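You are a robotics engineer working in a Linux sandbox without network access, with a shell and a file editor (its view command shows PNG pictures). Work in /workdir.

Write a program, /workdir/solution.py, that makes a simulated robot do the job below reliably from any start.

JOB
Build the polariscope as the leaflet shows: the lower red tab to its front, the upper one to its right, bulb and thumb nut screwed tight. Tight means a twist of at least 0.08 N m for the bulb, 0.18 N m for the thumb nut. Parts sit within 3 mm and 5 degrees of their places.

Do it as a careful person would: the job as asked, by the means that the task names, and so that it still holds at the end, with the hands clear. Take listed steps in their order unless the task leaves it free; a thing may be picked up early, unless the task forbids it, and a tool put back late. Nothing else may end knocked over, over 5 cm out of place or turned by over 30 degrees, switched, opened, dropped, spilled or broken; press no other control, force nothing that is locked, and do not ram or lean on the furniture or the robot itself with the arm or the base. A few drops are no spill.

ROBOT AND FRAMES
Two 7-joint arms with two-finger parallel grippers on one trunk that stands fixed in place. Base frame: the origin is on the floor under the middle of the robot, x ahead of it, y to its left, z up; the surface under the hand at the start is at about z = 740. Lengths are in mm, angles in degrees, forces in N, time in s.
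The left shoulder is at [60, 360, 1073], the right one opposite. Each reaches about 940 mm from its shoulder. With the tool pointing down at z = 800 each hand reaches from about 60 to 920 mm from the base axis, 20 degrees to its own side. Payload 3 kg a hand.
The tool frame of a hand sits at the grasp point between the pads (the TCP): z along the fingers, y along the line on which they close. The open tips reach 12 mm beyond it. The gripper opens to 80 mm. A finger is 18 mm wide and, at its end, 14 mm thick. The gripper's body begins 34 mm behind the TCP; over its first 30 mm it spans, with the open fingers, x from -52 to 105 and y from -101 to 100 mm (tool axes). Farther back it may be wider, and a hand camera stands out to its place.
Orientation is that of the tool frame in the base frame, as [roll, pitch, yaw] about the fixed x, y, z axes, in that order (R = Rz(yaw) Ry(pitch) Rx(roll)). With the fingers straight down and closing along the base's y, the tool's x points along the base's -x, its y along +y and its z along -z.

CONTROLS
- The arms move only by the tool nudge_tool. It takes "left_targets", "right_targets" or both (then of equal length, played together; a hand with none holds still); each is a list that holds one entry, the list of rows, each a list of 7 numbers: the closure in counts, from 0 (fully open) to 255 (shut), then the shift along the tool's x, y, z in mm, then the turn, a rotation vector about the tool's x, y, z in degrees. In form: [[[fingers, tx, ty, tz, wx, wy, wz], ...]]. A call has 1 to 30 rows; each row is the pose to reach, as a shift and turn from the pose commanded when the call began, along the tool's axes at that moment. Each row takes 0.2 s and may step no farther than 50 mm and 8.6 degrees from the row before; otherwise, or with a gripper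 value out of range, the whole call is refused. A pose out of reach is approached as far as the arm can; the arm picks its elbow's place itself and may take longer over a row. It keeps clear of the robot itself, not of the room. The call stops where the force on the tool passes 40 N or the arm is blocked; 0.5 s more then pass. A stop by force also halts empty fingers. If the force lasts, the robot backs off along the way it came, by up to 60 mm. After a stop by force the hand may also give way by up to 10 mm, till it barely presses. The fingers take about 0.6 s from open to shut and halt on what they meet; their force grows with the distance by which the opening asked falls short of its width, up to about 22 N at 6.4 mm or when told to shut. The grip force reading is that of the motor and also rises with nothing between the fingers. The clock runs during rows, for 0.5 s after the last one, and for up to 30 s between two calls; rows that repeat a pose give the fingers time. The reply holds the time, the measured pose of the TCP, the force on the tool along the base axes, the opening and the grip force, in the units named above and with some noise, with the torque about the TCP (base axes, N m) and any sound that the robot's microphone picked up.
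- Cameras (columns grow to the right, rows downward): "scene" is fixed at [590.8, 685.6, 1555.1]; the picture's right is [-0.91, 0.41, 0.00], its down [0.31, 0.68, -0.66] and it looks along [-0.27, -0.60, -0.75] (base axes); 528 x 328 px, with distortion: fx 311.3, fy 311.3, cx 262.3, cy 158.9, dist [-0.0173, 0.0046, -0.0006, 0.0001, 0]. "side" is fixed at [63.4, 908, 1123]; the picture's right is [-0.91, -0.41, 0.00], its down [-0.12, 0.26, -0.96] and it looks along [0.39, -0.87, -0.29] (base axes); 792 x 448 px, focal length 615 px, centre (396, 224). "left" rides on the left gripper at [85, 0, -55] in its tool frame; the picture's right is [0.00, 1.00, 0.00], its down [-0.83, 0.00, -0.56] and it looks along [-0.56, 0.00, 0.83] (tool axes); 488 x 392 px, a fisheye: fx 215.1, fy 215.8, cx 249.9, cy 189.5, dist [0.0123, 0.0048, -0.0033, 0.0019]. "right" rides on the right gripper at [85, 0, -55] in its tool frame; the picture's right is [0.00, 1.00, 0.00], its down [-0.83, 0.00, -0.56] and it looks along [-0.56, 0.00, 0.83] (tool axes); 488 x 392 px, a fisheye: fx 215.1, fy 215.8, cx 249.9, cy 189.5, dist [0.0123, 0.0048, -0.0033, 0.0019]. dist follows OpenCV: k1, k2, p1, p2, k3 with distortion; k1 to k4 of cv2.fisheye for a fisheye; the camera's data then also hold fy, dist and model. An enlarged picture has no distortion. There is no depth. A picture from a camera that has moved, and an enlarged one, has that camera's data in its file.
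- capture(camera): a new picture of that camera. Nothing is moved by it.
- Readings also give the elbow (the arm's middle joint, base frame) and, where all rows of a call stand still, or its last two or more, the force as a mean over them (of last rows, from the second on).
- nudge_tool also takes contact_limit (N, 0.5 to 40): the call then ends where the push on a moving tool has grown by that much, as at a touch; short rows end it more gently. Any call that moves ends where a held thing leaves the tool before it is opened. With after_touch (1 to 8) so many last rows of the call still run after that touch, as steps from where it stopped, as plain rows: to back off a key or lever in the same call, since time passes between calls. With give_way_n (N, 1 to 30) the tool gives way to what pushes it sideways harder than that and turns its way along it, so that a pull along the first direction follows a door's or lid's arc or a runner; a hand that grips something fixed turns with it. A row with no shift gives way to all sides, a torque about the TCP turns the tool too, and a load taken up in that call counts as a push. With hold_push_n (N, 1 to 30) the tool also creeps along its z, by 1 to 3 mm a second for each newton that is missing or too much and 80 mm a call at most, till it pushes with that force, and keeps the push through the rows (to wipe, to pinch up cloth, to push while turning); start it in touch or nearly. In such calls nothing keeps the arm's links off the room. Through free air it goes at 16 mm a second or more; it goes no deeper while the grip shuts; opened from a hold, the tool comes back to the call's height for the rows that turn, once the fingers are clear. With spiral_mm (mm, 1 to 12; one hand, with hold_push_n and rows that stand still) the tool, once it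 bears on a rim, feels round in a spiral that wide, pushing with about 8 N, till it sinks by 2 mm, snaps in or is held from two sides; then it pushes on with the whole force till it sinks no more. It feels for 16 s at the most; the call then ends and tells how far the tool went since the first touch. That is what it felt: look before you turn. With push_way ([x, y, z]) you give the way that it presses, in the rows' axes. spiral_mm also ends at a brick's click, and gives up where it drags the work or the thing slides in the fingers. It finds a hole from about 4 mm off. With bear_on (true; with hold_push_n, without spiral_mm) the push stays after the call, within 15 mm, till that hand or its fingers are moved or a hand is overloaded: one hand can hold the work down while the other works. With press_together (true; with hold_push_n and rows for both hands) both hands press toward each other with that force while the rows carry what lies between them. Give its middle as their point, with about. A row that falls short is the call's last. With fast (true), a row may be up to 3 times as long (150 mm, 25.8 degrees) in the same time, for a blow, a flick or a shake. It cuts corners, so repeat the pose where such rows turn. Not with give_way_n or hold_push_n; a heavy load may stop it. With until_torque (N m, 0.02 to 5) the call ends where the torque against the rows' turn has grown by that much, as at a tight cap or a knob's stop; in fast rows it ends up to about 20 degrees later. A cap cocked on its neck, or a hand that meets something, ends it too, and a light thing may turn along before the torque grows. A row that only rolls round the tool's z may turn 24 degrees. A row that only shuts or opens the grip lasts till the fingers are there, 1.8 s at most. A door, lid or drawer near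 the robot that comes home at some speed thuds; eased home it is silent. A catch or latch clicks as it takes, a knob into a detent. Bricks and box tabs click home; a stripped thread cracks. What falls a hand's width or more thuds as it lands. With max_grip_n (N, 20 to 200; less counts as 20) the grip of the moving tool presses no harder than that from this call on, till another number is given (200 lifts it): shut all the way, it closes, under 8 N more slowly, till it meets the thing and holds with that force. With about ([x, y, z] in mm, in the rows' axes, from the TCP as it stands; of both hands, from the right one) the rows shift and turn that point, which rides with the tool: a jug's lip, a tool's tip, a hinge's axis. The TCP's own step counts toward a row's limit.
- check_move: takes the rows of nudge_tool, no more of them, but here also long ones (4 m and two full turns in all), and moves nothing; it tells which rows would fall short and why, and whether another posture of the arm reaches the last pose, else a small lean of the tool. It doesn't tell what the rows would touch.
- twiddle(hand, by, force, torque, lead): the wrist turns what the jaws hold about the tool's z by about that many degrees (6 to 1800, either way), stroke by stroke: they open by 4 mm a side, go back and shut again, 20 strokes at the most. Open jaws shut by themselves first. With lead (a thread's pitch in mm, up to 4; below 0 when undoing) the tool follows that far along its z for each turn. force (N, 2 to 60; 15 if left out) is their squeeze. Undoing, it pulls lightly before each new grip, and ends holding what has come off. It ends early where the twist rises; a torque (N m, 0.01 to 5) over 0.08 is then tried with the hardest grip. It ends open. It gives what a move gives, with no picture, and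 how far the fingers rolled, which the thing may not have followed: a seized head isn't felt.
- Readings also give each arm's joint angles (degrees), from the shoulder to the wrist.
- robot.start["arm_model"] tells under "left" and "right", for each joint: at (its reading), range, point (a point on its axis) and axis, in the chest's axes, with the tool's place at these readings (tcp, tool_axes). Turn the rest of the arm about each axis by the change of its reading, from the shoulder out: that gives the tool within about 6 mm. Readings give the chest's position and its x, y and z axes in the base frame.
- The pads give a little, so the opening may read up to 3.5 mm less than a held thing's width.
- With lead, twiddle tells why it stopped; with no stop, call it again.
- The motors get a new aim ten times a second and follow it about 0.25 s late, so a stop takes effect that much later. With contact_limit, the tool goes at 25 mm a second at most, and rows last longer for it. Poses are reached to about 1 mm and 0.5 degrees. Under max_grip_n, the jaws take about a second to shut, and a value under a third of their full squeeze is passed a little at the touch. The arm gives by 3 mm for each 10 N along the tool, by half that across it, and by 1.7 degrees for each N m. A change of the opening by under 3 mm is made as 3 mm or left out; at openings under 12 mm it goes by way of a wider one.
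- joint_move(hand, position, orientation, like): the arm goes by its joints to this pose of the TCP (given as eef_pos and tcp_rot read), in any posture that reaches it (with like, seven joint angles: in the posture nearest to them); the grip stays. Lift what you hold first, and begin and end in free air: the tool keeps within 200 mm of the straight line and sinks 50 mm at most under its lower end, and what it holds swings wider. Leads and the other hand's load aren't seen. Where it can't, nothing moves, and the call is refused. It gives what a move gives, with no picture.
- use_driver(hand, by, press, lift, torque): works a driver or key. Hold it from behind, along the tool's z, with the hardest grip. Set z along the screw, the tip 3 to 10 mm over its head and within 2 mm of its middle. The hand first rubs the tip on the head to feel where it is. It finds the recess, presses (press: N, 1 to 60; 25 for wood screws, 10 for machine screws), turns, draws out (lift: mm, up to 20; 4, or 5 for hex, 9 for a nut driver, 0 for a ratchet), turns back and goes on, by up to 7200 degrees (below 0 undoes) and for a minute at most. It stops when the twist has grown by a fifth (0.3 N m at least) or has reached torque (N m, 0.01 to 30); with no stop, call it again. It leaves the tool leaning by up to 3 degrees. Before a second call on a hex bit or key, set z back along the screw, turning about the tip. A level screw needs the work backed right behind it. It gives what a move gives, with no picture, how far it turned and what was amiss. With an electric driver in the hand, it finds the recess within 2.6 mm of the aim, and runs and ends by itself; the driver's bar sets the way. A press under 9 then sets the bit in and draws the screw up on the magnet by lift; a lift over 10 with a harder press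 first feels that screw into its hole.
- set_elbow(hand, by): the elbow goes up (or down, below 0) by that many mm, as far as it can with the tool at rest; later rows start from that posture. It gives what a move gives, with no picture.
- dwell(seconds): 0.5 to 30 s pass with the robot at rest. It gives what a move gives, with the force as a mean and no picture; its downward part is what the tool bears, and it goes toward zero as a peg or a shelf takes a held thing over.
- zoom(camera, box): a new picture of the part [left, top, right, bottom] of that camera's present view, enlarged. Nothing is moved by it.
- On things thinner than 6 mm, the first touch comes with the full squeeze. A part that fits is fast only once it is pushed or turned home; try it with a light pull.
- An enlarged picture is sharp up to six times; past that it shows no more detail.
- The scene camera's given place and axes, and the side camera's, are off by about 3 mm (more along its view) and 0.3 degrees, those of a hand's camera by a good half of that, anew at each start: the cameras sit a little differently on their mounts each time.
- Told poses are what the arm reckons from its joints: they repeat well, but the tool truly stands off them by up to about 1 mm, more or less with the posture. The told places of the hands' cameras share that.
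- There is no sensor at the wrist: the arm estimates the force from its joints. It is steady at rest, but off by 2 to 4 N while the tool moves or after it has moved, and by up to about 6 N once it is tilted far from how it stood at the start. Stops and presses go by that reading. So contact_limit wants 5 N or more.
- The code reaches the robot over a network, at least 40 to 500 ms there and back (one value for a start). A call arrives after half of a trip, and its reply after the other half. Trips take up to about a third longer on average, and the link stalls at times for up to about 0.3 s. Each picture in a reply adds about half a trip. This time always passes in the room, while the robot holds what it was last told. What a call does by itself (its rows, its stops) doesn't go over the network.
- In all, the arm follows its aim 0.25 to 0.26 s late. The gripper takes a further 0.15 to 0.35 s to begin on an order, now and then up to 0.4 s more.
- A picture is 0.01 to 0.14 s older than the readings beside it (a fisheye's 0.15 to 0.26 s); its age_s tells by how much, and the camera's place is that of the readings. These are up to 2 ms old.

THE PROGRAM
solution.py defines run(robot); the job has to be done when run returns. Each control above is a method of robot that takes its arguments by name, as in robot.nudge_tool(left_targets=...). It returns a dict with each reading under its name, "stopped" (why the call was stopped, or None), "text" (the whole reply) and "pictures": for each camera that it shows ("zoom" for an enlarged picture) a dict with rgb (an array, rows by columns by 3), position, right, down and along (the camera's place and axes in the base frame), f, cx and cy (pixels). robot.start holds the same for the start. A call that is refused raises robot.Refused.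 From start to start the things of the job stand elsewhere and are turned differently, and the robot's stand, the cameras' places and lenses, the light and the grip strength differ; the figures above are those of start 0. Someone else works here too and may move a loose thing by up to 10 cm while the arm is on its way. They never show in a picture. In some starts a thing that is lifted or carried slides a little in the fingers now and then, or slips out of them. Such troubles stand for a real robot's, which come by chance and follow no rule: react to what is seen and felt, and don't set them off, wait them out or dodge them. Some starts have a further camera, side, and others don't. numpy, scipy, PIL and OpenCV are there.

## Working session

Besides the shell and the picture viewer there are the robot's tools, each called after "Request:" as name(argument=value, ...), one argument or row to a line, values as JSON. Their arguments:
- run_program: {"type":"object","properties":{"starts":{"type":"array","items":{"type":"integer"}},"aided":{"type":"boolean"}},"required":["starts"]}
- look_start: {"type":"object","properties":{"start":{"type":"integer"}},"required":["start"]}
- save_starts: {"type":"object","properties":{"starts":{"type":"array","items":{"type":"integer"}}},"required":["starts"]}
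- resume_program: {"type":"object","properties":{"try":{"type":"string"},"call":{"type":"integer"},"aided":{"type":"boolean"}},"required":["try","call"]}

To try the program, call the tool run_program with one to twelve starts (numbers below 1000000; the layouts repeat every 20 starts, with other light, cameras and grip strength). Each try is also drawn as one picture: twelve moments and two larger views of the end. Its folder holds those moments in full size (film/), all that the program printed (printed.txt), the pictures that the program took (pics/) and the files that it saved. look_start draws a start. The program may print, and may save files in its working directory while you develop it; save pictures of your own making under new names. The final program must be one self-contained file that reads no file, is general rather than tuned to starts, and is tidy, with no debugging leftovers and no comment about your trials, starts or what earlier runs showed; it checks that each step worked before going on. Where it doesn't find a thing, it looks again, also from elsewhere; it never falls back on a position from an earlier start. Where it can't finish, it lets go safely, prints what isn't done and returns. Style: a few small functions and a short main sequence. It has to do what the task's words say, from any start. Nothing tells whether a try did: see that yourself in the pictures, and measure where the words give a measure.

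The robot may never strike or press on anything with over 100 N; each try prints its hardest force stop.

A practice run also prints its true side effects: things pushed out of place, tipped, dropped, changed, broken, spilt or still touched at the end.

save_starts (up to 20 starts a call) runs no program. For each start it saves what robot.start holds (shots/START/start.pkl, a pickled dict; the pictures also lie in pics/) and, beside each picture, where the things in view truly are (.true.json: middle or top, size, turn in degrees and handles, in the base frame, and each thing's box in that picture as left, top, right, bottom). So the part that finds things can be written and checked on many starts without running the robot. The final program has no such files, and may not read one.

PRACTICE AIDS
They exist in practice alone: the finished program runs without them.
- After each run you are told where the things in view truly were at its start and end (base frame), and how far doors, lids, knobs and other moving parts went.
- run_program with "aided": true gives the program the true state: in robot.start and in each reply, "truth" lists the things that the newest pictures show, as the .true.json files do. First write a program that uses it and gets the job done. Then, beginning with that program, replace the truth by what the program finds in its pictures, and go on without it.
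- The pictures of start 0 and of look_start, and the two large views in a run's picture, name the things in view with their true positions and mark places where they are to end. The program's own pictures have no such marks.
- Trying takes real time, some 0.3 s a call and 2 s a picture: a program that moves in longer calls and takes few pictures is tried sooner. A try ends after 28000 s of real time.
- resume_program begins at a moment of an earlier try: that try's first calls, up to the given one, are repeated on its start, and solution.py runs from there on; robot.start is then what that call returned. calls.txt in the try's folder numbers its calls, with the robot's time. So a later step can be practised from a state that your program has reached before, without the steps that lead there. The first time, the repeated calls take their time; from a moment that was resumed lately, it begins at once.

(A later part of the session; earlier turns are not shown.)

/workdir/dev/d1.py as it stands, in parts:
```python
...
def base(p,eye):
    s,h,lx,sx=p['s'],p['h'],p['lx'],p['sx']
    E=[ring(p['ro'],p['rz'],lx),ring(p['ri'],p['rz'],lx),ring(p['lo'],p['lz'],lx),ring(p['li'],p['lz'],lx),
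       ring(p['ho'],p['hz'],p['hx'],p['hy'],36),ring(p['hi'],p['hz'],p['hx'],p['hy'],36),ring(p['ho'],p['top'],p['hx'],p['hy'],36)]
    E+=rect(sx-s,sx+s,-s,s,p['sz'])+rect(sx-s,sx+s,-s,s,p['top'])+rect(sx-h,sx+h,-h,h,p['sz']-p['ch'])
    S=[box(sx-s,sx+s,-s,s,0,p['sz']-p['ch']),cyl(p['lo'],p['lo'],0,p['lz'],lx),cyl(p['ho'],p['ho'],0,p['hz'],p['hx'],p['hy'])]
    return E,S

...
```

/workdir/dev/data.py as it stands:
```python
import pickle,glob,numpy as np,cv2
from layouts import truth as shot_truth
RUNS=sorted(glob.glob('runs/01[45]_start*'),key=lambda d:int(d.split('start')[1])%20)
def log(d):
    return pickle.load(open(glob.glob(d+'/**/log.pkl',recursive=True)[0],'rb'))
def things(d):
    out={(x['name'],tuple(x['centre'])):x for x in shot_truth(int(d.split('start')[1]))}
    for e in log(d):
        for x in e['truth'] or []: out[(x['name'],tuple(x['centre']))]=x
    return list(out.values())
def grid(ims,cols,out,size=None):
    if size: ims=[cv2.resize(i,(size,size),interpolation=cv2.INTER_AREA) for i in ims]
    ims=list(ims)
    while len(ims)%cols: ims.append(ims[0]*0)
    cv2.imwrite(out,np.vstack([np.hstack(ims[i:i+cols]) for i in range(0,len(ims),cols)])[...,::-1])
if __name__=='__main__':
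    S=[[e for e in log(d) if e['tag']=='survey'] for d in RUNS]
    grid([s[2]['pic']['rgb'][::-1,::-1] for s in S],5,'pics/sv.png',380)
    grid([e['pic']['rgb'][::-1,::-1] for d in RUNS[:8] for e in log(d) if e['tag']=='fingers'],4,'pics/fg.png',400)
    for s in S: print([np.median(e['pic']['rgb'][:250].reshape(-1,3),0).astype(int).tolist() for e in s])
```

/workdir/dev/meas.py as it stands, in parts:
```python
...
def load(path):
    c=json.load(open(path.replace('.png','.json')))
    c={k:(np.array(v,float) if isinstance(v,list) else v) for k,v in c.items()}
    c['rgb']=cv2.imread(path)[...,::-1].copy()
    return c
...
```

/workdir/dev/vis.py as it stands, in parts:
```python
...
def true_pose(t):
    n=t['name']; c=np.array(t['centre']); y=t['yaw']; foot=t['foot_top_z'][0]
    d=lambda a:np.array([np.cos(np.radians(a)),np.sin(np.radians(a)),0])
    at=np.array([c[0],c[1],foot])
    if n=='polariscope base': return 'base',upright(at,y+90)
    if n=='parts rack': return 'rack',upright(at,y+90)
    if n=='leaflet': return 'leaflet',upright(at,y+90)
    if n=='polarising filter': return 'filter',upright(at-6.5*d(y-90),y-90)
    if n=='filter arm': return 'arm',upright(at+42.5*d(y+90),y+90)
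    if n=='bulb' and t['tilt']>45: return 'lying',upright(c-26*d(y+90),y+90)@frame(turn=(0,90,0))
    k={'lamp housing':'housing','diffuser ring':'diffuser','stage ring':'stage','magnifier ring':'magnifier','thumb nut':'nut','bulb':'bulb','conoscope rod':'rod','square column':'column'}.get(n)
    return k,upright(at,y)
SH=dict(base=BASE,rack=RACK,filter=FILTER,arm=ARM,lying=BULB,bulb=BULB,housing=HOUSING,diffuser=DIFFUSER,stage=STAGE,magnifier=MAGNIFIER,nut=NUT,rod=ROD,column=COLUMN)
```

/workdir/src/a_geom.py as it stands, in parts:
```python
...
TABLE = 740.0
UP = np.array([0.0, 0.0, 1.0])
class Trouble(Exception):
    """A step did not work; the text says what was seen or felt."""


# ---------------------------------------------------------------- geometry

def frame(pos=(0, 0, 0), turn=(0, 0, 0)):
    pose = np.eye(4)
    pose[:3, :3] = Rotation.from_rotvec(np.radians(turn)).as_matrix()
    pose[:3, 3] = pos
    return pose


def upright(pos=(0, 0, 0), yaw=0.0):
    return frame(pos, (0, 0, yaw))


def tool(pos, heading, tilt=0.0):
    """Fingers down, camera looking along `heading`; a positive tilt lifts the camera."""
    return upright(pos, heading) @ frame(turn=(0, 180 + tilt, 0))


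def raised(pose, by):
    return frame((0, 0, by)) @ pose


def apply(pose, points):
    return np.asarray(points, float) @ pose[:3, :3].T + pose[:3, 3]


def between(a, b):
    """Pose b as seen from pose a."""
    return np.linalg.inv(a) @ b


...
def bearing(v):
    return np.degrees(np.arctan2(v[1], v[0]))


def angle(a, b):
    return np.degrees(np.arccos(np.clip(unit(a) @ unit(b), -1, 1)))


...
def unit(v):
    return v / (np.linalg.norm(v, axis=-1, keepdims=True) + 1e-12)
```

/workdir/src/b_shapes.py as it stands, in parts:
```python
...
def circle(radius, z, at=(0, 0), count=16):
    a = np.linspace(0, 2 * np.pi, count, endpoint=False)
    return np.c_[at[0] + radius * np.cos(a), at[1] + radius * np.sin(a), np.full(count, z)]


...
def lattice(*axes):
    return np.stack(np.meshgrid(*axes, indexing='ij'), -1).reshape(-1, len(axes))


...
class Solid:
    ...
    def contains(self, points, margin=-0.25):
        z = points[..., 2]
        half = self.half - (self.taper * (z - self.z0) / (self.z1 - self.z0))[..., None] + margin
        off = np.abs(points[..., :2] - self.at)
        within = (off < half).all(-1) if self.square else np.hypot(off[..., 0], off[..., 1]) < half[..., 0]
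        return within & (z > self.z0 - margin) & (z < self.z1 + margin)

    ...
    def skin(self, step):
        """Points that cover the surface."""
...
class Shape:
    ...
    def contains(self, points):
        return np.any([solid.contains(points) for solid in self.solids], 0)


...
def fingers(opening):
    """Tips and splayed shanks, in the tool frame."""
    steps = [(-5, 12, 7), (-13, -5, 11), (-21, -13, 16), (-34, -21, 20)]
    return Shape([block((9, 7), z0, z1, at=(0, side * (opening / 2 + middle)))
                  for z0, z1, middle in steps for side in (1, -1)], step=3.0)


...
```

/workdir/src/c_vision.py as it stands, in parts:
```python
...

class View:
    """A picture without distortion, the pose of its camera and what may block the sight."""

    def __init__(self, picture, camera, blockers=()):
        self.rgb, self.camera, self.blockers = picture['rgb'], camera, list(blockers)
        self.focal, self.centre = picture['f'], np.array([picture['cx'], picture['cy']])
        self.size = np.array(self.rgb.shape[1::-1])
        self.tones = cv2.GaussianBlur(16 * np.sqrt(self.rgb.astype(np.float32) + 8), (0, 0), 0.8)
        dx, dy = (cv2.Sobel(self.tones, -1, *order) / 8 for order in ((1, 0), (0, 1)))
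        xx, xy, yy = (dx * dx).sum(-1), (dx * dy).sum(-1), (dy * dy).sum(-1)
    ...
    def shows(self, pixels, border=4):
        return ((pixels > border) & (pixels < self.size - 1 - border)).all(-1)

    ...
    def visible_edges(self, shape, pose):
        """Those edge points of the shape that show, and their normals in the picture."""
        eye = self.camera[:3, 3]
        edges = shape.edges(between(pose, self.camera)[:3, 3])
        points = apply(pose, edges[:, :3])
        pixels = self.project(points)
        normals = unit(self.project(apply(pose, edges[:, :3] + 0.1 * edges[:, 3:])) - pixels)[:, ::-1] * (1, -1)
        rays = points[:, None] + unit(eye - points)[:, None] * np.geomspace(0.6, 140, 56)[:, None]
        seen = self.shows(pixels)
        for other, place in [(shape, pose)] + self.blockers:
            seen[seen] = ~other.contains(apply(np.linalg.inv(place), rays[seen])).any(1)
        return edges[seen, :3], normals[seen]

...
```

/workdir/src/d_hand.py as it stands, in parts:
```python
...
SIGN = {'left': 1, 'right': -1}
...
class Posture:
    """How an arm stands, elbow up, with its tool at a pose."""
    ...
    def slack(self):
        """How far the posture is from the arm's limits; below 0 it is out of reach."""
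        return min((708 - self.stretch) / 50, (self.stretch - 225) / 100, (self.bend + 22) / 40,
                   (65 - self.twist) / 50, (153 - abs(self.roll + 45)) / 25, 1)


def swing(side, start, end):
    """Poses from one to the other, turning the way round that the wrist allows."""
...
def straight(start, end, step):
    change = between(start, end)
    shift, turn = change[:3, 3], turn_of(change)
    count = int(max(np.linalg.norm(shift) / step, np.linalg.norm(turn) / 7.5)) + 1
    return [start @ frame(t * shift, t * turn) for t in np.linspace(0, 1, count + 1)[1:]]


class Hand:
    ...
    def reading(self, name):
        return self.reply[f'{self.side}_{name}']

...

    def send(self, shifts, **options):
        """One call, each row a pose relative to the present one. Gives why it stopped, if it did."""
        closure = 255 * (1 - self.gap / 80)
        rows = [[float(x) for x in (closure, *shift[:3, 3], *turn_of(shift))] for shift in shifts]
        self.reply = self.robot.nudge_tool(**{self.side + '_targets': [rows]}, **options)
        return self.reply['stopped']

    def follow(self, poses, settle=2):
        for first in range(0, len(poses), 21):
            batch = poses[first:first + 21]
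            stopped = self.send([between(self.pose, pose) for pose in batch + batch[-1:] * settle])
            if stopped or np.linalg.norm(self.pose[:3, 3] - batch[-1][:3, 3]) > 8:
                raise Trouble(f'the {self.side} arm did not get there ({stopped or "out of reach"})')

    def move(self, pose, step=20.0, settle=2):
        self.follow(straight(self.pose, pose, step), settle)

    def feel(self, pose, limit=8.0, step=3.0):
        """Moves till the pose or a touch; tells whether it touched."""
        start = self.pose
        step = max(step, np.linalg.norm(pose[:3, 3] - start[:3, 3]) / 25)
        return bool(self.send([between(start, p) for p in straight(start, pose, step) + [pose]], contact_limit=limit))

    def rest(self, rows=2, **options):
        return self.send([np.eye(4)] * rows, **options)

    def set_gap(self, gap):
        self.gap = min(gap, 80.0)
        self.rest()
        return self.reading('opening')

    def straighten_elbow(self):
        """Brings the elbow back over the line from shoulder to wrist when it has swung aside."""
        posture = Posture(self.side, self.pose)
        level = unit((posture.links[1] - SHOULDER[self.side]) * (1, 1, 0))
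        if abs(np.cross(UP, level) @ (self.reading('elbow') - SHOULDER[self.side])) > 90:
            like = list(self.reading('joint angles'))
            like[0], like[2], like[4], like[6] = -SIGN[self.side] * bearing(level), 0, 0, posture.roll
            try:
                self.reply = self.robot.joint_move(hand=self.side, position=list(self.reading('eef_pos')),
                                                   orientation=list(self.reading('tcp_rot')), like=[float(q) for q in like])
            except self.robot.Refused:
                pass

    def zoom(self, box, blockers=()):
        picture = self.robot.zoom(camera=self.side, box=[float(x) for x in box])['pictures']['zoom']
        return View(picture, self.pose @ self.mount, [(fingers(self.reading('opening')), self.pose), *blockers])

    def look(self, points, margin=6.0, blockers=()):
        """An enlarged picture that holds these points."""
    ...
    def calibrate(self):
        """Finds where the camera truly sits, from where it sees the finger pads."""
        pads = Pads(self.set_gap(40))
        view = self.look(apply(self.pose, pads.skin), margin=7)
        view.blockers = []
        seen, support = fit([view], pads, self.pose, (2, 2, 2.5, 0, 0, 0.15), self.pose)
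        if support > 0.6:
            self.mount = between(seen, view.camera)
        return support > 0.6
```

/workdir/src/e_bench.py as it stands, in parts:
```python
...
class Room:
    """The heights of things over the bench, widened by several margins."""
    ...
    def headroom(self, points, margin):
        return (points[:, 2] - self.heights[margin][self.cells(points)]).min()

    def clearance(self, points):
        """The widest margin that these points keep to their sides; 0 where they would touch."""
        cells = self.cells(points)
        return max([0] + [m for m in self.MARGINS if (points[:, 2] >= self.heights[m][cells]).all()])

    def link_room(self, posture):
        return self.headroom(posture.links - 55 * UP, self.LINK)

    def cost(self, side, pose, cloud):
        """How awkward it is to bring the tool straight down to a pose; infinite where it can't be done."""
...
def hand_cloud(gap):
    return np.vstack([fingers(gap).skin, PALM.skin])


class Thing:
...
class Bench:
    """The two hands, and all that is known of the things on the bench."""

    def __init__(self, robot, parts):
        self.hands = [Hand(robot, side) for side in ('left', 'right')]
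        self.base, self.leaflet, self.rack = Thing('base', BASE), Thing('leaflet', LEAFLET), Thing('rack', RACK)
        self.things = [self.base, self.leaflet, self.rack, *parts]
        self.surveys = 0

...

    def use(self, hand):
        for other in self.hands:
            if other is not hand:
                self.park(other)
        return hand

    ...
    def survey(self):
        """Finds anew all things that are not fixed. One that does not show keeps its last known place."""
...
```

```bash
cd /workdir; python3 - <<'E'
import re
p='src/c_vision.py'; s=open(p).read()
s=s.replace('''class View:
    """A picture without''','''def unblocked(eye, points, blockers):
    """Which of the points show from `eye` past these shapes, each given with its pose."""
    rays = points[:, None] + unit(eye - points)[:, None] * np.geomspace(0.6, 140, 56)[:, None]
    seen = np.ones(len(points), bool)
    for shape, pose in blockers:
        seen[seen] = ~shape.contains(apply(np.linalg.inv(pose), rays[seen])).any(1)
    return seen


class View:
    """A picture without''')
s=s.replace('''        eye = self.camera[:3, 3]
        edges = shape.edges(between''','''        edges = shape.edges(between''')
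s=s.replace('''        rays = points[:, None] + unit(eye - points)[:, None] * np.geomspace(0.6, 140, 56)[:, None]
        seen = self.shows(pixels)
        for other, place in [(shape, pose)] + self.blockers:
            seen[seen] = ~other.contains(apply(np.linalg.inv(place), rays[seen])).any(1)
''','''        seen = self.shows(pixels) & unblocked(self.camera[:3, 3], points, [(shape, pose)] + self.blockers)
''')
open(p,'w').write(s)
E
python3 - <<'E'
import pickle,numpy as np
s=pickle.load(open('/workdir/shots/0/start.pkl','rb'))
for k in ('left','right'):
    m=s['arm_model'][k]
    print(k, m.keys() if isinstance(m,dict) else type(m))
    print({a:(b if a!='joints' else [(j['at'],j['range']) for j in b]) for a,b in m.items()} if isinstance(m,dict) else m)
E
cat > /tmp/t.py <<'E'
import sys; sys.path.insert(0,'dev')
from vis import *
for side,pos,h,t,q in [('right',(495,-29,823),0,0,'43.5 23.9 -5.8 127.9 5.4 28.3 33.5'),('right',(495,-29,823),-40,0,'70.3'),('left',(598.8,195,1081),0,0,'12.1, 2.2, 5.0, 114.2, -0.2, 63.6, 17.2'),('right',(473.2,-281.2,1082),0,0,'5.7, -22.6, 4.7, 140.5, 2.0, 62.1, 9.1'),('right',(480,-101,1000),180,0,'-139.1'),('right',(400,-300,1000),90,0,'-85.5'),('left',(559.6,129.6,1060),0,20,'15.1, 12.4, 7.6, 101.8, 5.9, 84.6, 21.3')]:
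    p=Posture(side,tool(pos,h,t)); print(side,h,'roll %.1f bend %.1f twist %.1f heading %.1f slack %.2f'%(p.roll,p.bend,p.twist,p.heading,p.slack()),'|',q)
t=time.time(); th=Thing('b',BASE); th.pose=upright((500,0,740)); r=Room([th]); print(time.time()-t)
c=hand_cloud(60); print(len(c), len(fingers(60).skin)); t=time.time()
for i in range(50): r.cost('left',tool((400,200,760),0),c)
print((time.time()-t)/50)
E
python3 /tmp/t.py
```

```text
left dict_keys(['at', 'range', 'point', 'axis', 'slides', 'tcp', 'tool_axes'])
{'at': [12.06, 2.23, 5.03, 114.21, -0.2, 63.57, 17.19], 'range': [[-164.0, 164.0], [-99.0, 99.0], [-164.0, 164.0], [6.0, 174.0], [-164.0, 164.0], [-33.0, 179.0], [-209.0, 119.0]], 'point': [[60.0, 360.0, 0.0], [60.0, 360.0, 0.0], [72.0, 357.4, 315.8], [150.8, 333.2, 312.6], [514.5, 221.1, 215.5], [514.5, 221.1, 215.5], [598.6, 195.1, 108.5]], 'axis': [[0.0, 0.0, -1.0], [0.2089, 0.9779, 0.0], [-0.038, 0.0081, -0.9992], [0.2937, 0.9559, -0.0034], [-0.8555, 0.2645, 0.4451], [0.2952, 0.9554, -0.0003], [0.0, 0.0003, 1.0]], 'slides': [False, False, False, False, False, False, False], 'tcp': [598.6, 195.1, 8.5], 'tool_axes': [[-1.0, -0.0003, 0.0], [-0.0003, 1.0, -0.0003], [0.0, -0.0003, -1.0]]}
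right dict_keys(['at', 'range', 'point', 'axis', 'slides', 'tcp', 'tool_axes'])
{'at': [5.72, -22.64, 4.71, 140.53, 2.05, 62.07, 9.09], 'range': [[-164.0, 164.0], [-99.0, 99.0], [-164.0, 164.0], [6.0, 174.0], [-164.0, 164.0], [-33.0, 179.0], [-209.0, 119.0]], 'point': [[60.0, -360.0, 0.0], [60.0, -360.0, 0.0], [-61.0, -372.1, 291.6], [13.8, -357.8, 323.3], [386.4, -295.1, 216.2], [386.4, -295.1, 216.2], [473.3, -281.2, 109.2]], 'axis': [[0.0, 0.0, 1.0], [-0.0996, 0.995, 0.0], [-0.383, -0.0383, 0.9229], [-0.1747, 0.9841, -0.0316], [0.8723, 0.1398, -0.4686], [-0.1583, 0.9874, 0.0], [-0.0002, -0.0001, -1.0]], 'slides': [False, False, False, False, False, False, False], 'tcp': [473.3, -281.2, 9.2], 'tool_axes': [[-1.0, -0.0004, 0.0002], [-0.0004, 1.0, -0.0001], [-0.0002, -0.0001, -1.0]]}
right 0 roll 37.3 bend 28.4 twist 0.0 heading -0.0 slack 1.00 | 43.5 23.9 -5.8 127.9 5.4 28.3 33.5
right -40 roll 77.3 bend 28.4 twist 0.0 heading -40.0 slack 1.00 | 70.3
left 0 roll 17.0 bend 63.5 twist 0.0 heading 0.0 slack 1.00 | 12.1, 2.2, 5.0, 114.2, -0.2, 63.6, 17.2
right 0 roll 10.8 bend 62.0 twist 0.0 heading 0.0 slack 1.00 | 5.7, -22.6, 4.7, 140.5, 2.0, 62.1, 9.1
right 180 roll -148.3 bend 49.5 twist 0.0 heading 180.0 slack 1.00 | -139.1
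right 90 roll -80.0 bend 50.7 twist 0.0 heading 90.0 slack 0.65 | -85.5
left 0 roll 20.2 bend 84.6 twist 7.4 heading -1.9 slack 1.00 | 15.1, 12.4, 7.6, 101.8, 5.9, 84.6, 21.3
0.09053611755371094
8160 1392
0.0015204811096191405
```

```bash
cd /workdir; python3 - <<'E'
p='src/d_hand.py'; s=open(p).read()
s=s.replace('''    def send(self, shifts, **options):''','''    def bodies(self, pose):
        """The fingers and what they hold, each a shape with its pose, for a tool at `pose`."""
        return [(fingers(self.reading('opening')), pose)] + ([(self.part.shape, pose @ self.hold)] if self.part else [])

    def cloud(self):
        """Points that cover the hand and its load, in the tool frame."""
        return np.vstack([PALM.skin] + [apply(pose, shape.skin) for shape, pose in self.bodies(np.eye(4))])

    def send(self, shifts, **options):''')
s=s.replace('''        return View(picture, self.pose @ self.mount, [(fingers(self.reading('opening')), self.pose), *blockers])''','''        return View(picture, self.pose @ self.mount, blockers)''')
s=s.replace('''        view = self.look(apply(self.pose, pads.skin), margin=7)
        view.blockers = []
''','''        view = self.look(apply(self.pose, pads.skin), margin=7)
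''')
open(p,'w').write(s)

p='src/e_bench.py'; s=open(p).read()
a=s.index('    def __init__(self, robot, parts):'); b=s.index('    def use(self, hand):')
s=s[:a]+'''    def __init__(self, robot):
        self.hands = [Hand(robot, side) for side in ('left', 'right')]
        self.base, self.leaflet, self.rack = Thing('base', BASE), Thing('leaflet', LEAFLET), Thing('rack', RACK)
        self.things = [self.base, self.leaflet, self.rack]
        self.surveys = 0

    def others(self, *things):
        held = [hand.part for hand in self.hands]
        return [t for t in self.things if t.pose is not None and t not in things and t not in held]

    def neighbours(self, thing, point):
        """The shapes and poses of what may stand between a camera and a point of a thing."""
        return [(t.shape, t.pose) for t in self.others(thing, self.leaflet)
                if np.linalg.norm(t.pose[:2, 3] - point[:2]) < 150]

    def travel(self, hand, goal, gap=None, least=0.0):
        """Up, across and down to a pose, high enough for the hand and its load to clear everything."""
        room = Room(self.others())
        cloud = np.vstack([hand.cloud(), fingers(gap or hand.reading('opening')).skin])[::3]
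        across = swing(hand.side, hand.pose, goal)
        needed = [pose[2, 3] + 15 - min(room.headroom(apply(pose, cloud), 14), room.link_room(Posture(hand.side, pose)))
                  for pose in across]
        height = max(*needed, least, min(hand.pose[2, 3], goal[2, 3]))
        across = [raised(pose, max(height - pose[2, 3], 0)) for pose in across]
        if gap and across[0][2, 3] > hand.pose[2, 3] + 1:
            hand.move(across[0], 35, settle=0)
        hand.gap = gap or hand.gap
        hand.follow(straight(hand.pose, across[0], 35) + across[1:] + straight(across[-1], goal, 35), settle=3)

    def vantage(self, hand, thing, points, pose):
        """A clear place over a tool pose from which the camera sees most of these points of a thing."""
        room, cloud, near = Room(self.others()), hand.cloud()[::3], self.neighbours(thing, points[0])
        ahead = unit(np.cross(pose[:3, 1], UP))
        options = []
        for forward, sideways in lattice([30, 0, 60], [0, -45, 45]):
            option = frame(forward * ahead + sideways * pose[:3, 1]) @ pose
            option = raised(option, max(25 if hand.part else 55, 18 - room.headroom(apply(option, cloud), 14)))
            seen = unblocked((option @ hand.mount)[:3, 3], points, near + hand.bodies(option)).mean()
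            detour = option[2, 3] - pose[2, 3] + abs(sideways) + abs(forward - 30)
            options.append((seen - detour / 400 - 2 * (Posture(hand.side, option).slack() < 0), option))
        return max(options, key=lambda option: option[0])[1]

    def view(self, hand, thing, points, margin=8.0):
        """An enlarged picture of these points of a thing, from where the hand is."""
        own = hand.bodies(hand.pose)[:1 if thing is hand.part else 2]
        return hand.look(points, margin, own + self.neighbours(thing, points[0]))

    def park(self, hand, gap=None):
        goal = tool((400, SIGN[hand.side] * 450, 1040), 0, 20)
        if np.linalg.norm(hand.pose[:3, 3] - goal[:3, 3]) > 20:
            self.travel(hand, goal, gap)
        hand.straighten_elbow()

'''+s[b:]
open(p,'w').write(s)
E
cat > src/f_job.py <<'E'


# ---------------------------------------------------------------- the parts

def grips(height, tilts=(0, -15, 15), step=15):
    """Tool poses round a part's axis, with the finger tips above its foot."""
    lowest = {tilt: 1.5 + 12 * np.cos(np.radians(tilt)) + 9 * np.sin(np.radians(abs(tilt))) for tilt in tilts}
    return [tool((0, 0, max(height, lowest[tilt])), heading, tilt) for tilt in tilts for heading in range(0, 360, step)]


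class Part(Thing):
    """`seat` is its place in the frame of `parent` and `yaw` its turn against the base. It dips into that
    place by `entry`. A threaded part then goes on by `thread` = (depth, lead, torque to tighten it with)."""

    def __init__(self, name, shape, width, holds, parent, seat, entry=5.5, yaw=0, thread=None):
        super().__init__(name, shape)
        self.width, self.holds, self.gap = width, holds, width + 15
        self.parent, self.seat, self.entry, self.yaw, self.thread = parent, seat, entry, yaw, thread

    def place(self, base, turn=0):
        """Where it comes to rest when put in, turned about its axis by `turn`."""
        foot = apply(self.parent.pose, self.seat) + UP * (self.thread[0] if self.thread else 0)
        return upright(foot, bearing(base.pose[:3, 0]) + self.yaw + turn)

    def grips(self):
        """The tool poses, in its own frame, at which it can be taken as it lies now."""
        if self.shape is not BULB or self.pose[2, 2] > 0.7:
            return self.holds
        stance = upright((*apply(self.pose, (0, 0, 37))[:2], TABLE), bearing(self.pose[:3, 2]))
        leaning = grips(13, range(15, 55, 5), 360) + grips(13, (-10, -15, -20), 180)[1::2]
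        return [between(self.pose, stance @ grip) for grip in leaning]


def leaflet_steps(base):
    """The parts in the order in which the leaflet adds them."""
    by_wall = grips(13.5)
    beside_tab = [grip for grip in by_wall if abs(grip[0, 1]) < 0.72]
    bulb = Part('bulb', BULB, 26, grips(40, [0]), base, (*LAMP_AXIS, 35), 4.6, thread=(8.4, 2.82, 0.15))
    housing = Part('lamp housing', HOUSING, 58, grips(44), base, (*LAMP_AXIS, 34))
    diffuser = Part('diffuser', DIFFUSER, 58, by_wall, housing, (0, 0, 56))
    lower = Part('lower filter', FILTER, 58, beside_tab, diffuser, (0, 0, 12), yaw=180)
    stage = Part('stage', STAGE, 58, by_wall, lower, (0, 0, 12))
    rod = Part('rod', ROD, 12, grips(42, (0, -10, 10, -20, 20)), base, (*ROD_HOLDER, 34), 16)
    column = Part('column', COLUMN, 12, grips(157, step=90), base, (*COLUMN_SOCKET, 34), 36)
    arm = Part('filter arm', ARM, 28, grips(16, step=180), column, (0, 0, 142), 32)
    nut = Part('thumb nut', NUT, 26, grips(15, [0]), arm, (0, 0, 26), 1.0, thread=(5.0, 1.0, 0.26))
    upper = Part('upper filter', FILTER, 58, beside_tab, arm, (-70, 0, 12), yaw=-90)
    magnifier = Part('magnifier', MAGNIFIER, 58, by_wall, upper, (0, 0, 12))
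    return [bulb, housing, diffuser, lower, stage, rod, column, arm, nut, upper, magnifier]


# ---------------------------------------------------------------- the steps

def tilt_of(pose):
    return angle(pose[:3, 2], -UP)


def free_roll(room, side, pose, cloud):
    """How far the tool can roll clockwise from a pose, well clear of everything."""
    rolls = range(0, 171, 10)
    blocked = (roll for roll in rolls if room.cost(side, pose @ upright(yaw=roll), cloud) > 7)
    return max(next(blocked, 180) - 10, 0)


def plan(bench, part, hands):
    """The hand, the grip and the turn about the part's axis that suit taking it and putting it in best."""
    room, cloud = Room(bench.others(part)), hand_cloud(part.gap)
    turns = range(0, 360, part.shape.period or 15)
    options = []
    for hand in hands:
        known = {}
        for grip in part.grips():
            start = part.pose @ grip
            taking = room.cost(hand.side, start, cloud) + tilt_of(start) / 25
            taking += max(-SIGN[hand.side] * start[1, 3], 0) ** 2 / 8000
            for turn in turns if taking < np.inf else ():
                end = part.place(bench.base, turn) @ grip
                key = tuple(np.rint(end[:3] * (10, 10, 10, 0.5) + 0.2).flat)
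                if key not in known:
                    known[key] = room.cost(hand.side, end, cloud) + tilt_of(end) / 25
                    if part.thread and tilt_of(end) < 5:
                        known[key] += (170 - free_roll(room, hand.side, end, cloud)) / 40
                roll = abs(Posture(hand.side, end).roll - Posture(hand.side, start).roll) if known[key] < np.inf else 0
                options.append((taking + known[key] + roll / 400, hand, grip, turn))
    cost, *choice = min(options, key=lambda option: option[0], default=[np.inf])
    if cost == np.inf:
        raise Trouble('no hand can take it as it lies and put it in')
    return choice


def sight(bench, hand, thing, pose, spread):
    """Looks at a thing from over a tool pose, and notes where it is."""
    points = apply(thing.pose, thing.shape.skin[::20])
    bench.travel(hand, bench.vantage(hand, thing, points, pose), getattr(thing, 'gap', 80))
    view = bench.view(hand, thing, points, 10)
    found, support = fit([view], thing.shape, thing.pose, spread)
    if support < 0.5:
        thing.misses.append(thing.pose[:3, 3])
        raise Lost(f'the {thing.name} is not where it was')
    thing.pose = found


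def grasp(bench, hand, part, grip):
    """Comes down on a part and shuts the fingers on it."""
    goal = part.pose @ grip
    bench.travel(hand, raised(goal, 25), part.gap)
    if hand.feel(goal) and hand.pose[2, 3] > goal[2, 3] + 1.5:
        raise Lost(f'the fingers met something on the way to the {part.name}')
    hand.move(goal)
    if abs(hand.set_gap(0) + 0.7 - part.width) > 2.5:
        opening = hand.reading('opening')
        hand.set_gap(part.gap)
        raise Lost(f'the fingers shut to {opening} mm on the {part.name}')
    hand.part, hand.hold = part, np.linalg.inv(grip)


def fetch(bench, part):
    """Picks a part up. Gives the hand that holds it and the turn with which to put it in."""
    hand, grip, _ = plan(bench, part, bench.hands)
    bench.use(hand)
    yaw = 8 if part.shape.period or part.pose[2, 2] < 0.7 else 0
    sight(bench, hand, part, part.pose @ grip, (3, 3, 0.7, 0.2, 0.2, yaw))
    hand, grip, turn = plan(bench, part, [hand])
    grasp(bench, hand, part, grip)
    hand.move(raised(hand.pose, 25), 6, settle=0)
    return hand, turn


def sight_seat(bench, hand, part, turn):
    """From one place, looks at the seat and at the part in the fingers."""
    mouth = apply(raised(part.place(bench.base), part.entry), circle(max(part.width / 2, 16), 0))
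    goal = part.place(bench.base, turn) @ np.linalg.inv(hand.hold)
    if tilt_of(goal) > 25:
        goal = tool(goal[:3, 3], bearing(np.cross(goal[:3, 1], UP)))
    bench.travel(hand, bench.vantage(hand, part.parent, mouth, goal))
    spread = (1.5, 1.5, 1, 0.2, 0.2, 0 if not part.parent.shape.period else 0.3 if part.parent is bench.base else 1.5)
    view = bench.view(hand, part.parent, mouth, 14)
    found, support = fit([view], part.parent.shape, part.parent.pose, spread, frame(mouth.mean(0)))
    if support < 0.45:
        raise Trouble(f'the {part.parent.name} does not show')
    part.parent.pose = found
    held = hand.pose @ hand.hold
    view = bench.view(hand, part, apply(held, part.shape.skin[::20]))
    fits = [fit([view], part.shape, held, spread, hand.pose) for spread in
            [(1, 0.3, 1, 0.3, 1, 2 if part.shape is FILTER else 0.3), (3, 0.5, 4, 1, 6, 3)]]
    found, support = fits[fits[1][1] > fits[0][1] + 0.05]
    if support < 0.45:
        raise Trouble('it does not show in the fingers')
    hand.hold = between(hand.pose, found)


def lower(bench, hand, part, place):
    """Puts the held part down at a place, feeling for its way in. Tells whether it got there."""
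    goal = place @ np.linalg.inv(hand.hold)
    bench.travel(hand, raised(goal, part.entry + 10))
    hand.move(raised(goal, part.entry + 3))
    hand.feel(raised(goal, -3), step=2)
    if hand.pose[2, 3] > goal[2, 3] + 1.5:
        hand.rest(3, hold_push_n=12, spiral_mm=3, push_way=[float(x) for x in -UP @ hand.pose[:3, :3]])
        if hand.pose[2, 3] > goal[2, 3] + 1.5 and hand.pose[2, 3] < goal[2, 3] + part.entry - 1.5:
            hand.feel(raised(hand.pose, goal[2, 3] - 3 - hand.pose[2, 3]), 12, 2)
    return hand.pose[2, 3] < goal[2, 3] + 1.5


def let_go(hand):
    part = hand.part
    part.pose, hand.part = hand.pose @ hand.hold, None
    hand.set_gap(part.gap)


def put_in(bench, hand, part, turn):
    for _ in range(3):
        sight_seat(bench, hand, part, turn)
        if lower(bench, hand, part, part.place(bench.base, turn)):
            return
        hand.move(raised(hand.pose, part.entry + 10), 5)
    raise Trouble('it does not go in')


def screw(bench, hand, part):
    """Turns a part home, stroke by stroke within the room that the hand has."""
    depth, lead, torque = part.thread
    room, cloud = Room(bench.others(part)), hand_cloud(part.gap)
    if hand.part and tilt_of(hand.pose) > 5:
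        let_go(hand)
    if not hand.part:
        part.pose = upright(part.place(bench.base)[:3, 3])
        grip = max(part.holds, key=lambda grip: free_roll(room, hand.side, part.pose @ grip, cloud))
        sight(bench, hand, part, part.pose @ grip, (1, 1, 2, 2, 2, 0))
        part.pose = upright((*part.place(bench.base)[:2, 3], part.pose[2, 3]))
        grasp(bench, hand, part, grip)
    start, sweep = hand.pose, free_roll(room, hand.side, hand.pose, cloud)
    part.pose, hand.part = hand.pose @ hand.hold, None
    for _ in range(int(1.5 * depth / lead * 360 / max(sweep, 30)) + 2):
        stopped = hand.twiddle(sweep, torque, lead)
        hand.gap = part.gap
        if stopped:
            part.pose = raised(part.pose, hand.pose[2, 3] - start[2, 3])
            return
        hand.move(raised(start, hand.pose[2, 3] - start[2, 3]))
        hand.set_gap(0)
    raise Trouble('it does not get tight')


def check(bench, hand, part):
    """Looks whether the part sits in its place."""
    place = raised(part.place(bench.base), -part.thread[0] if part.thread else 0)
    sight(bench, hand, part, tool(hand.pose[:3, 3], bearing(np.cross(hand.pose[:3, 1], UP))),
          (1.5, 1.5, 1.5, 2, 2, 3 * bool(part.shape.period)))
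    error = between(place, part.pose)
    period = part.shape.period
    yaw = abs((bearing(error[:3, 0]) + period / 2) % period - period / 2) if period else 0
    off, lean = np.linalg.norm(error[:3, 3]), angle(error[:3, 2], UP)
    if off > 2.2 or lean > 2.5 or yaw > 3.5:
        raise Trouble(f'it sits {off:.1f} mm off, leaning by {lean:.1f} and turned by {yaw:.1f} degrees')
    part.fixed = True


def install(bench, part):
    hand, turn = fetch(bench, part)
    put_in(bench, hand, part, turn)
    if part.thread:
        screw(bench, hand, part)
    else:
        let_go(hand)
    check(bench, hand, part)


def prepare(bench):
    for hand in bench.hands:
        bench.park(hand)
        hand.calibrate()
    bench.survey()
    bench.base.fixed = bench.leaflet.fixed = True
    hand = bench.use(bench.hands[int(bench.base.pose[1, 3] < 0)])
    sight(bench, hand, bench.base, tool(apply(bench.base.pose, (20, 0, 60)), 0), (2, 2, 1, 0.1, 0.1, 2))


def run(robot):
    bench = Bench(robot)
    parts = leaflet_steps(bench.base)
    bench.things += parts
    prepare(bench)
    for part in parts:
        for attempt in range(3):
            try:
                install(bench, part)
                break
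            except Trouble as trouble:
                print(f'{part.name}: {trouble}')
                if any(hand.part for hand in bench.hands):
                    return
                if isinstance(trouble, Lost):
                    bench.survey()
        else:
            return
    for hand in bench.hands:
        bench.park(hand)
E
python3 - <<'E'
p='/workdir/src/a_geom.py'; s=open(p).read()
s=s.replace('''felt."""

''','''felt."""


class Lost(Trouble):
    """A thing is no longer where it was thought to be."""

''',1)
open(p,'w').write(s)
p='/workdir/src/d_hand.py'; s=open(p).read()
s=s.replace('''    def straighten_elbow(self):''','''    def twiddle(self, by, torque, lead):
        """One stroke of screwing, which ends with open fingers. Gives why it stopped early, if it did."""
        self.reply = self.robot.twiddle(hand=self.side, by=float(by), force=15, torque=torque, lead=lead)
        return self.reply['stopped']

    def straighten_elbow(self):''')
open(p,'w').write(s)
E
cat > dev/plan.py <<'E'
import sys; sys.path.insert(0,'dev')
from vis import *
exec(compile(open('src/f_job.py').read(),'f_job','exec'))
class FH:
    def __init__(s,side): s.side=side; s.part=None
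def mk(d):
    b=Bench.__new__(Bench); b.hands=[FH('left'),FH('right')]
    b.base,b.leaflet,b.rack=Thing('base',BASE),Thing('leaflet',LEAFLET),Thing('rack',RACK)
    parts=leaflet_steps(b.base); b.things=[b.base,b.leaflet,b.rack]+parts
    for t in things(d):
        k,p=true_pose(t)
        if k is None: continue
        sh=LEAFLET if k=='leaflet' else SH[k]
        for th in b.things:
            if th.shape is sh and th.pose is None: th.pose=p; break
    return b,parts
if __name__=='__main__':
  for d in RUNS:
    b,parts=mk(d); out=[]; t0=time.time()
    for p in parts:
        if p.pose is None: out.append(p.name+' ?'); p.pose=upright((0,0,740))
        else:
          try:
            h,g,turn=plan(b,p,b.hands); room=Room(b.others(p)); c=hand_cloud(p.gap)
            s,e=p.pose@g,p.place(b.base,turn)@g
            hd=lambda T:bearing(np.cross(T[:3,1],UP))
            tl=lambda T:np.degrees(np.arcsin(T[2,0]))
            out.append('%s %s %d/%d c%d>%d/%d c%d'%(p.name.split()[-1][:4],h.side[0],hd(s),round(tl(s)),room.clearance(apply(s,c)),hd(e),round(tl(e)),room.clearance(apply(e,c)))+(' r%d'%max(free_roll(room,h.side,p.place(b.base)@gg,c) for gg in p.holds) if p.shape is BULB else ''))
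          except Trouble as e: out.append(p.name+' FAIL')
        p.pose=raised(p.place(b.base),-p.thread[0] if p.thread else 0)
    print(d[9:],'%.0fs'%(time.time()-t0),' | '.join(out),flush=True)
E
python3 dev/plan.py
```

```text
start20 10s bulb FAIL | hous l 178/0 c22>180/0 c22 | diff l -88/0 c22>-119/0 c8 | filt l -43/0 c22>180/0 c8 | stag l -32/15 c22>-44/15 c8 | rod r -20/20 c22>-135/20 c8 | colu r 9/0 c22>0/0 c22 | arm l 88/0 c22>0/0 c14 | nut l -96/0 c22>-60/0 c22 | filt l 136/0 c22>-44/0 c8 | magn r 14/15 c22>45/15 c8
start21 12s bulb r 25/-15 c4>120/75 c14 r170 | hous l -118/0 c22>179/0 c22 | diff l -75/0 c22>-105/0 c8 | filt l 30/0 c22>-45/0 c8 | stag l -126/0 c22>-120/0 c8 | rod r -38/20 c22>-135/20 c8 | colu r -8/0 c22>0/0 c22 | arm l -19/0 c22>0/0 c14 | nut r 114/0 c22>134/0 c22 | filt r 40/15 c22>45/15 c8 | magn l -148/0 c22>-135/0 c8
start2 9s bulb FAIL | hous l 6/0 c22>0/0 c22 | diff l -84/0 c22>-120/0 c8 | filt l -55/0 c22>149/0 c8 | stag l -53/0 c22>-74/0 c8 | rod r -27/20 c22>-150/20 c4 | colu r 2/0 c22>0/0 c22 | arm l 12/0 c22>0/0 c14 | nut r 174/0 c22>-165/0 c22 | filt l 157/0 c22>-120/0 c8 | magn l -36/0 c22>-30/0 c8
start3 8s bulb FAIL | hous l -14/0 c22>0/0 c22 | diff l -83/0 c22>-119/0 c8 | filt r -52/0 c8>44/0 c8 | stag l -62/0 c22>-90/0 c8 | rod r -14/20 c22>-150/20 c4 | colu r 15/0 c22>0/0 c22 | arm l -70/0 c22>0/0 c14 | nut r 155/0 c22>-165/0 c22 | filt l -118/0 c22>-59/0 c8 | magn r -12/15 c22>30/15 c8
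start4 10s bulb FAIL | hous r -169/0 c22>180/0 c14 | diff l -95/0 c22>-120/0 c8 | filt l -3/0 c22>180/0 c8 | stag l -124/0 c22>-135/0 c8 | rod FAIL | colu r 16/0 c22>0/0 c22 | arm l -137/0 c22>180/0 c14 | nut r 117/0 c22>165/0 c22 | filt r 49/0 c14>135/0 c8 | magn r -83/0 c22>-45/0 c8
start5 10s bulb FAIL | hous l -148/0 c22>180/0 c22 | diff l -5/0 c22>-30/0 c8 | filt l -149/0 c22>-45/0 c8 | stag l -162/0 c22>-165/0 c8 | rod FAIL | colu r 7/0 c22>0/0 c22 | arm l 28/0 c22>180/0 c14 | nut r 178/0 c22>-165/0 c22 | filt r 21/0 c22>135/0 c8 | magn r 89/0 c22>135/0 c8
start6 8s bulb FAIL | hous l 58/0 c22>44/0 c14 | diff l -146/0 c22>-165/0 c8 | filt l 162/0 c22>180/0 c8 | stag l -87/0 c22>-120/0 c8 | rod FAIL | colu r 77/0 c22>89/0 c22 | arm l -16/0 c22>180/0 c14 | nut r 152/0 c22>180/0 c22 | filt r -20/0 c22>120/0 c8 | magn r 1/0 c22>29/0 c8
start7 9s bulb FAIL | hous r -3/0 c22>0/0 c22 | diff l 38/0 c22>29/0 c8 | filt l -104/0 c22>-30/0 c8 | stag l -86/0 c22>-120/0 c8 | rod r -19/20 c22>-150/20 c4 | colu r 10/0 c22>0/0 c22 | arm l -32/0 c22>180/0 c14 | nut r 151/0 c22>-180/0 c22 | filt r 97/0 c22>-44/0 c8 | magn r -77/0 c22>-45/0 c8
start8 10s bulb FAIL | hous l 25/0 c22>0/0 c22 | diff l -131/0 c22>-120/0 c8 | filt l 53/0 c22>-45/0 c8 | stag l 31/0 c14>15/0 c8 | rod r -29/20 c22>-150/20 c4 | colu r 0/0 c22>0/0 c22 | arm l -13/0 c22>0/0 c14 | nut r 167/0 c22>179/0 c22 | filt r -63/0 c22>135/0 c8 | magn r 15/15 c22>44/15 c8
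start9 8s bulb FAIL | hous l 54/0 c22>14/0 c14 | diff l -22/15 c22>-45/15 c8 | filt l 15/0 c22>-15/0 c8 | stag l -103/0 c22>-120/0 c8 | rod FAIL | colu r 23/0 c22>0/0 c22 | arm l -105/0 c22>0/0 c14 | nut r 55/0 c22>104/0 c22 | filt r -140/0 c14>45/0 c8 | magn r 6/0 c22>45/0 c8
start10 10s bulb FAIL | hous l 33/0 c22>0/0 c22 | diff l -101/0 c22>-120/0 c8 | filt r 133/0 c22>0/0 c8 | stag l -29/15 c22>-45/15 c8 | rod FAIL | colu r -1/0 c22>0/0 c22 | arm l -7/0 c22>180/0 c14 | nut r 70/0 c22>105/0 c22 | filt r -154/0 c22>45/0 c8 | magn r -3/15 c22>30/15 c8
start11 11s bulb FAIL | hous l -162/0 c22>180/0 c22 | diff l -81/0 c22>-90/0 c8 | filt l -112/0 c22>149/0 c8 | stag l 48/0 c22>29/0 c8 | rod r -24/20 c22>-150/20 c4 | colu r 5/0 c22>0/0 c22 | arm l 3/0 c22>180/0 c14 | nut r 139/0 c22>149/0 c22 | filt r 36/0 c22>-44/0 c8 | magn r 29/15 c22>29/15 c8
start12 9s bulb FAIL | hous l -34/0 c22>-45/0 c14 | diff l -35/0 c22>-60/0 c8 | filt l -88/0 c22>-45/0 c8 | stag l 50/0 c22>44/0 c8 | rod r -34/20 c22>-150/20 c4 | colu r -4/0 c22>0/0 c22 | arm l -135/0 c22>0/0 c14 | nut r 97/0 c22>119/0 c22 | filt r 33/0 c22>-135/0 c8 | magn r 135/0 c22>180/0 c8
start13 11s bulb FAIL | hous l -1/0 c22>0/0 c22 | diff l -130/0 c22>-150/0 c8 | filt r -27/0 c22>-30/0 c8 | stag l -110/0 c22>-120/0 c8 | rod FAIL | colu r 9/0 c22>0/0 c22 | arm l -143/0 c22>0/0 c14 | nut r 66/0 c22>105/0 c22 | filt r -71/0 c22>135/0 c8 | magn r 111/0 c22>134/0 c8
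start14 10s bulb FAIL | hous l 34/0 c22>0/0 c22 | diff l -84/0 c22>-120/0 c8 | filt l -139/0 c22>-45/0 c8 | stag l -100/0 c22>-120/0 c8 | rod r -46/20 c22>-105/20 c8 | colu r -2/0 c22>0/0 c22 | arm l -5/0 c2>0/0 c14 | nut r 58/0 c22>89/0 c22 | filt r -58/0 c22>-44/0 c8 | magn r 29/0 c22>44/0 c8
start15 11s bulb FAIL | hous l 25/0 c22>0/0 c22 | diff l -151/0 c22>180/0 c8 | filt l -69/0 c14>-135/0 c8 | stag l -33/15 c22>-45/15 c8 | rod r -35/20 c22>-150/20 c4 | colu r -5/0 c22>0/0 c22 | arm l -83/0 c22>0/0 c14 | nut r 178/0 c22>165/0 c22 | filt l 134/0 c22>-44/0 c8 | magn r 127/0 c22>180/0 c8
start16 9s bulb FAIL | hous l 43/0 c22>0/0 c22 | diff l -95/0 c22>-119/0 c8 | filt l -178/0 c22>180/0 c8 | stag l -99/0 c22>-120/0 c8 | rod r -11/20 c22>-150/20 c4 | colu r 18/0 c22>0/0 c22 | arm l -20/15 c22>180/15 c14 | nut r 93/0 c22>120/0 c22 | filt r 68/15 c22>45/15 c8 | magn r 41/0 c14>44/0 c8
start17 10s bulb FAIL | hous l 14/0 c22>0/0 c22 | diff l 33/0 c22>14/0 c8 | filt l -53/0 c22>30/0 c8 | stag l -88/0 c22>-120/0 c8 | rod r -22/20 c22>-150/20 c4 | colu r 7/0 c22>0/0 c22 | arm l -148/0 c22>0/0 c14 | nut r 158/0 c22>-165/0 c22 | filt r 61/0 c22>45/0 c8 | magn r -20/15 c22>30/15 c8
start18 11s bulb FAIL | hous l -121/0 c22>180/0 c22 | diff r 158/0 c22>149/0 c8 | filt l 178/0 c22>180/0 c8 | stag l -75/0 c22>-105/0 c8 | rod r 149/-20 c22>44/-20 c2 | colu r 0/0 c22>0/0 c22 | arm l -97/0 c22>180/0 c14 | nut r -173/0 c22>-165/0 c22 | filt r -31/0 c22>45/0 c8 | magn r 106/0 c22>119/0 c8
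start19 11s bulb FAIL | hous l 7/0 c22>0/0 c22 | diff l -99/0 c22>-120/0 c8 | filt r 28/0 c22>-150/0 c8 | stag l 171/0 c22>164/0 c8 | rod l -166/20 c14>-105/20 c8 | colu r -1/0 c22>0/0 c22 | arm l -79/0 c22>180/0 c14 | nut r -177/0 c22>-165/0 c22 | filt r 134/0 c14>-44/0 c8 | magn r 150/0 c22>164/0 c8
```

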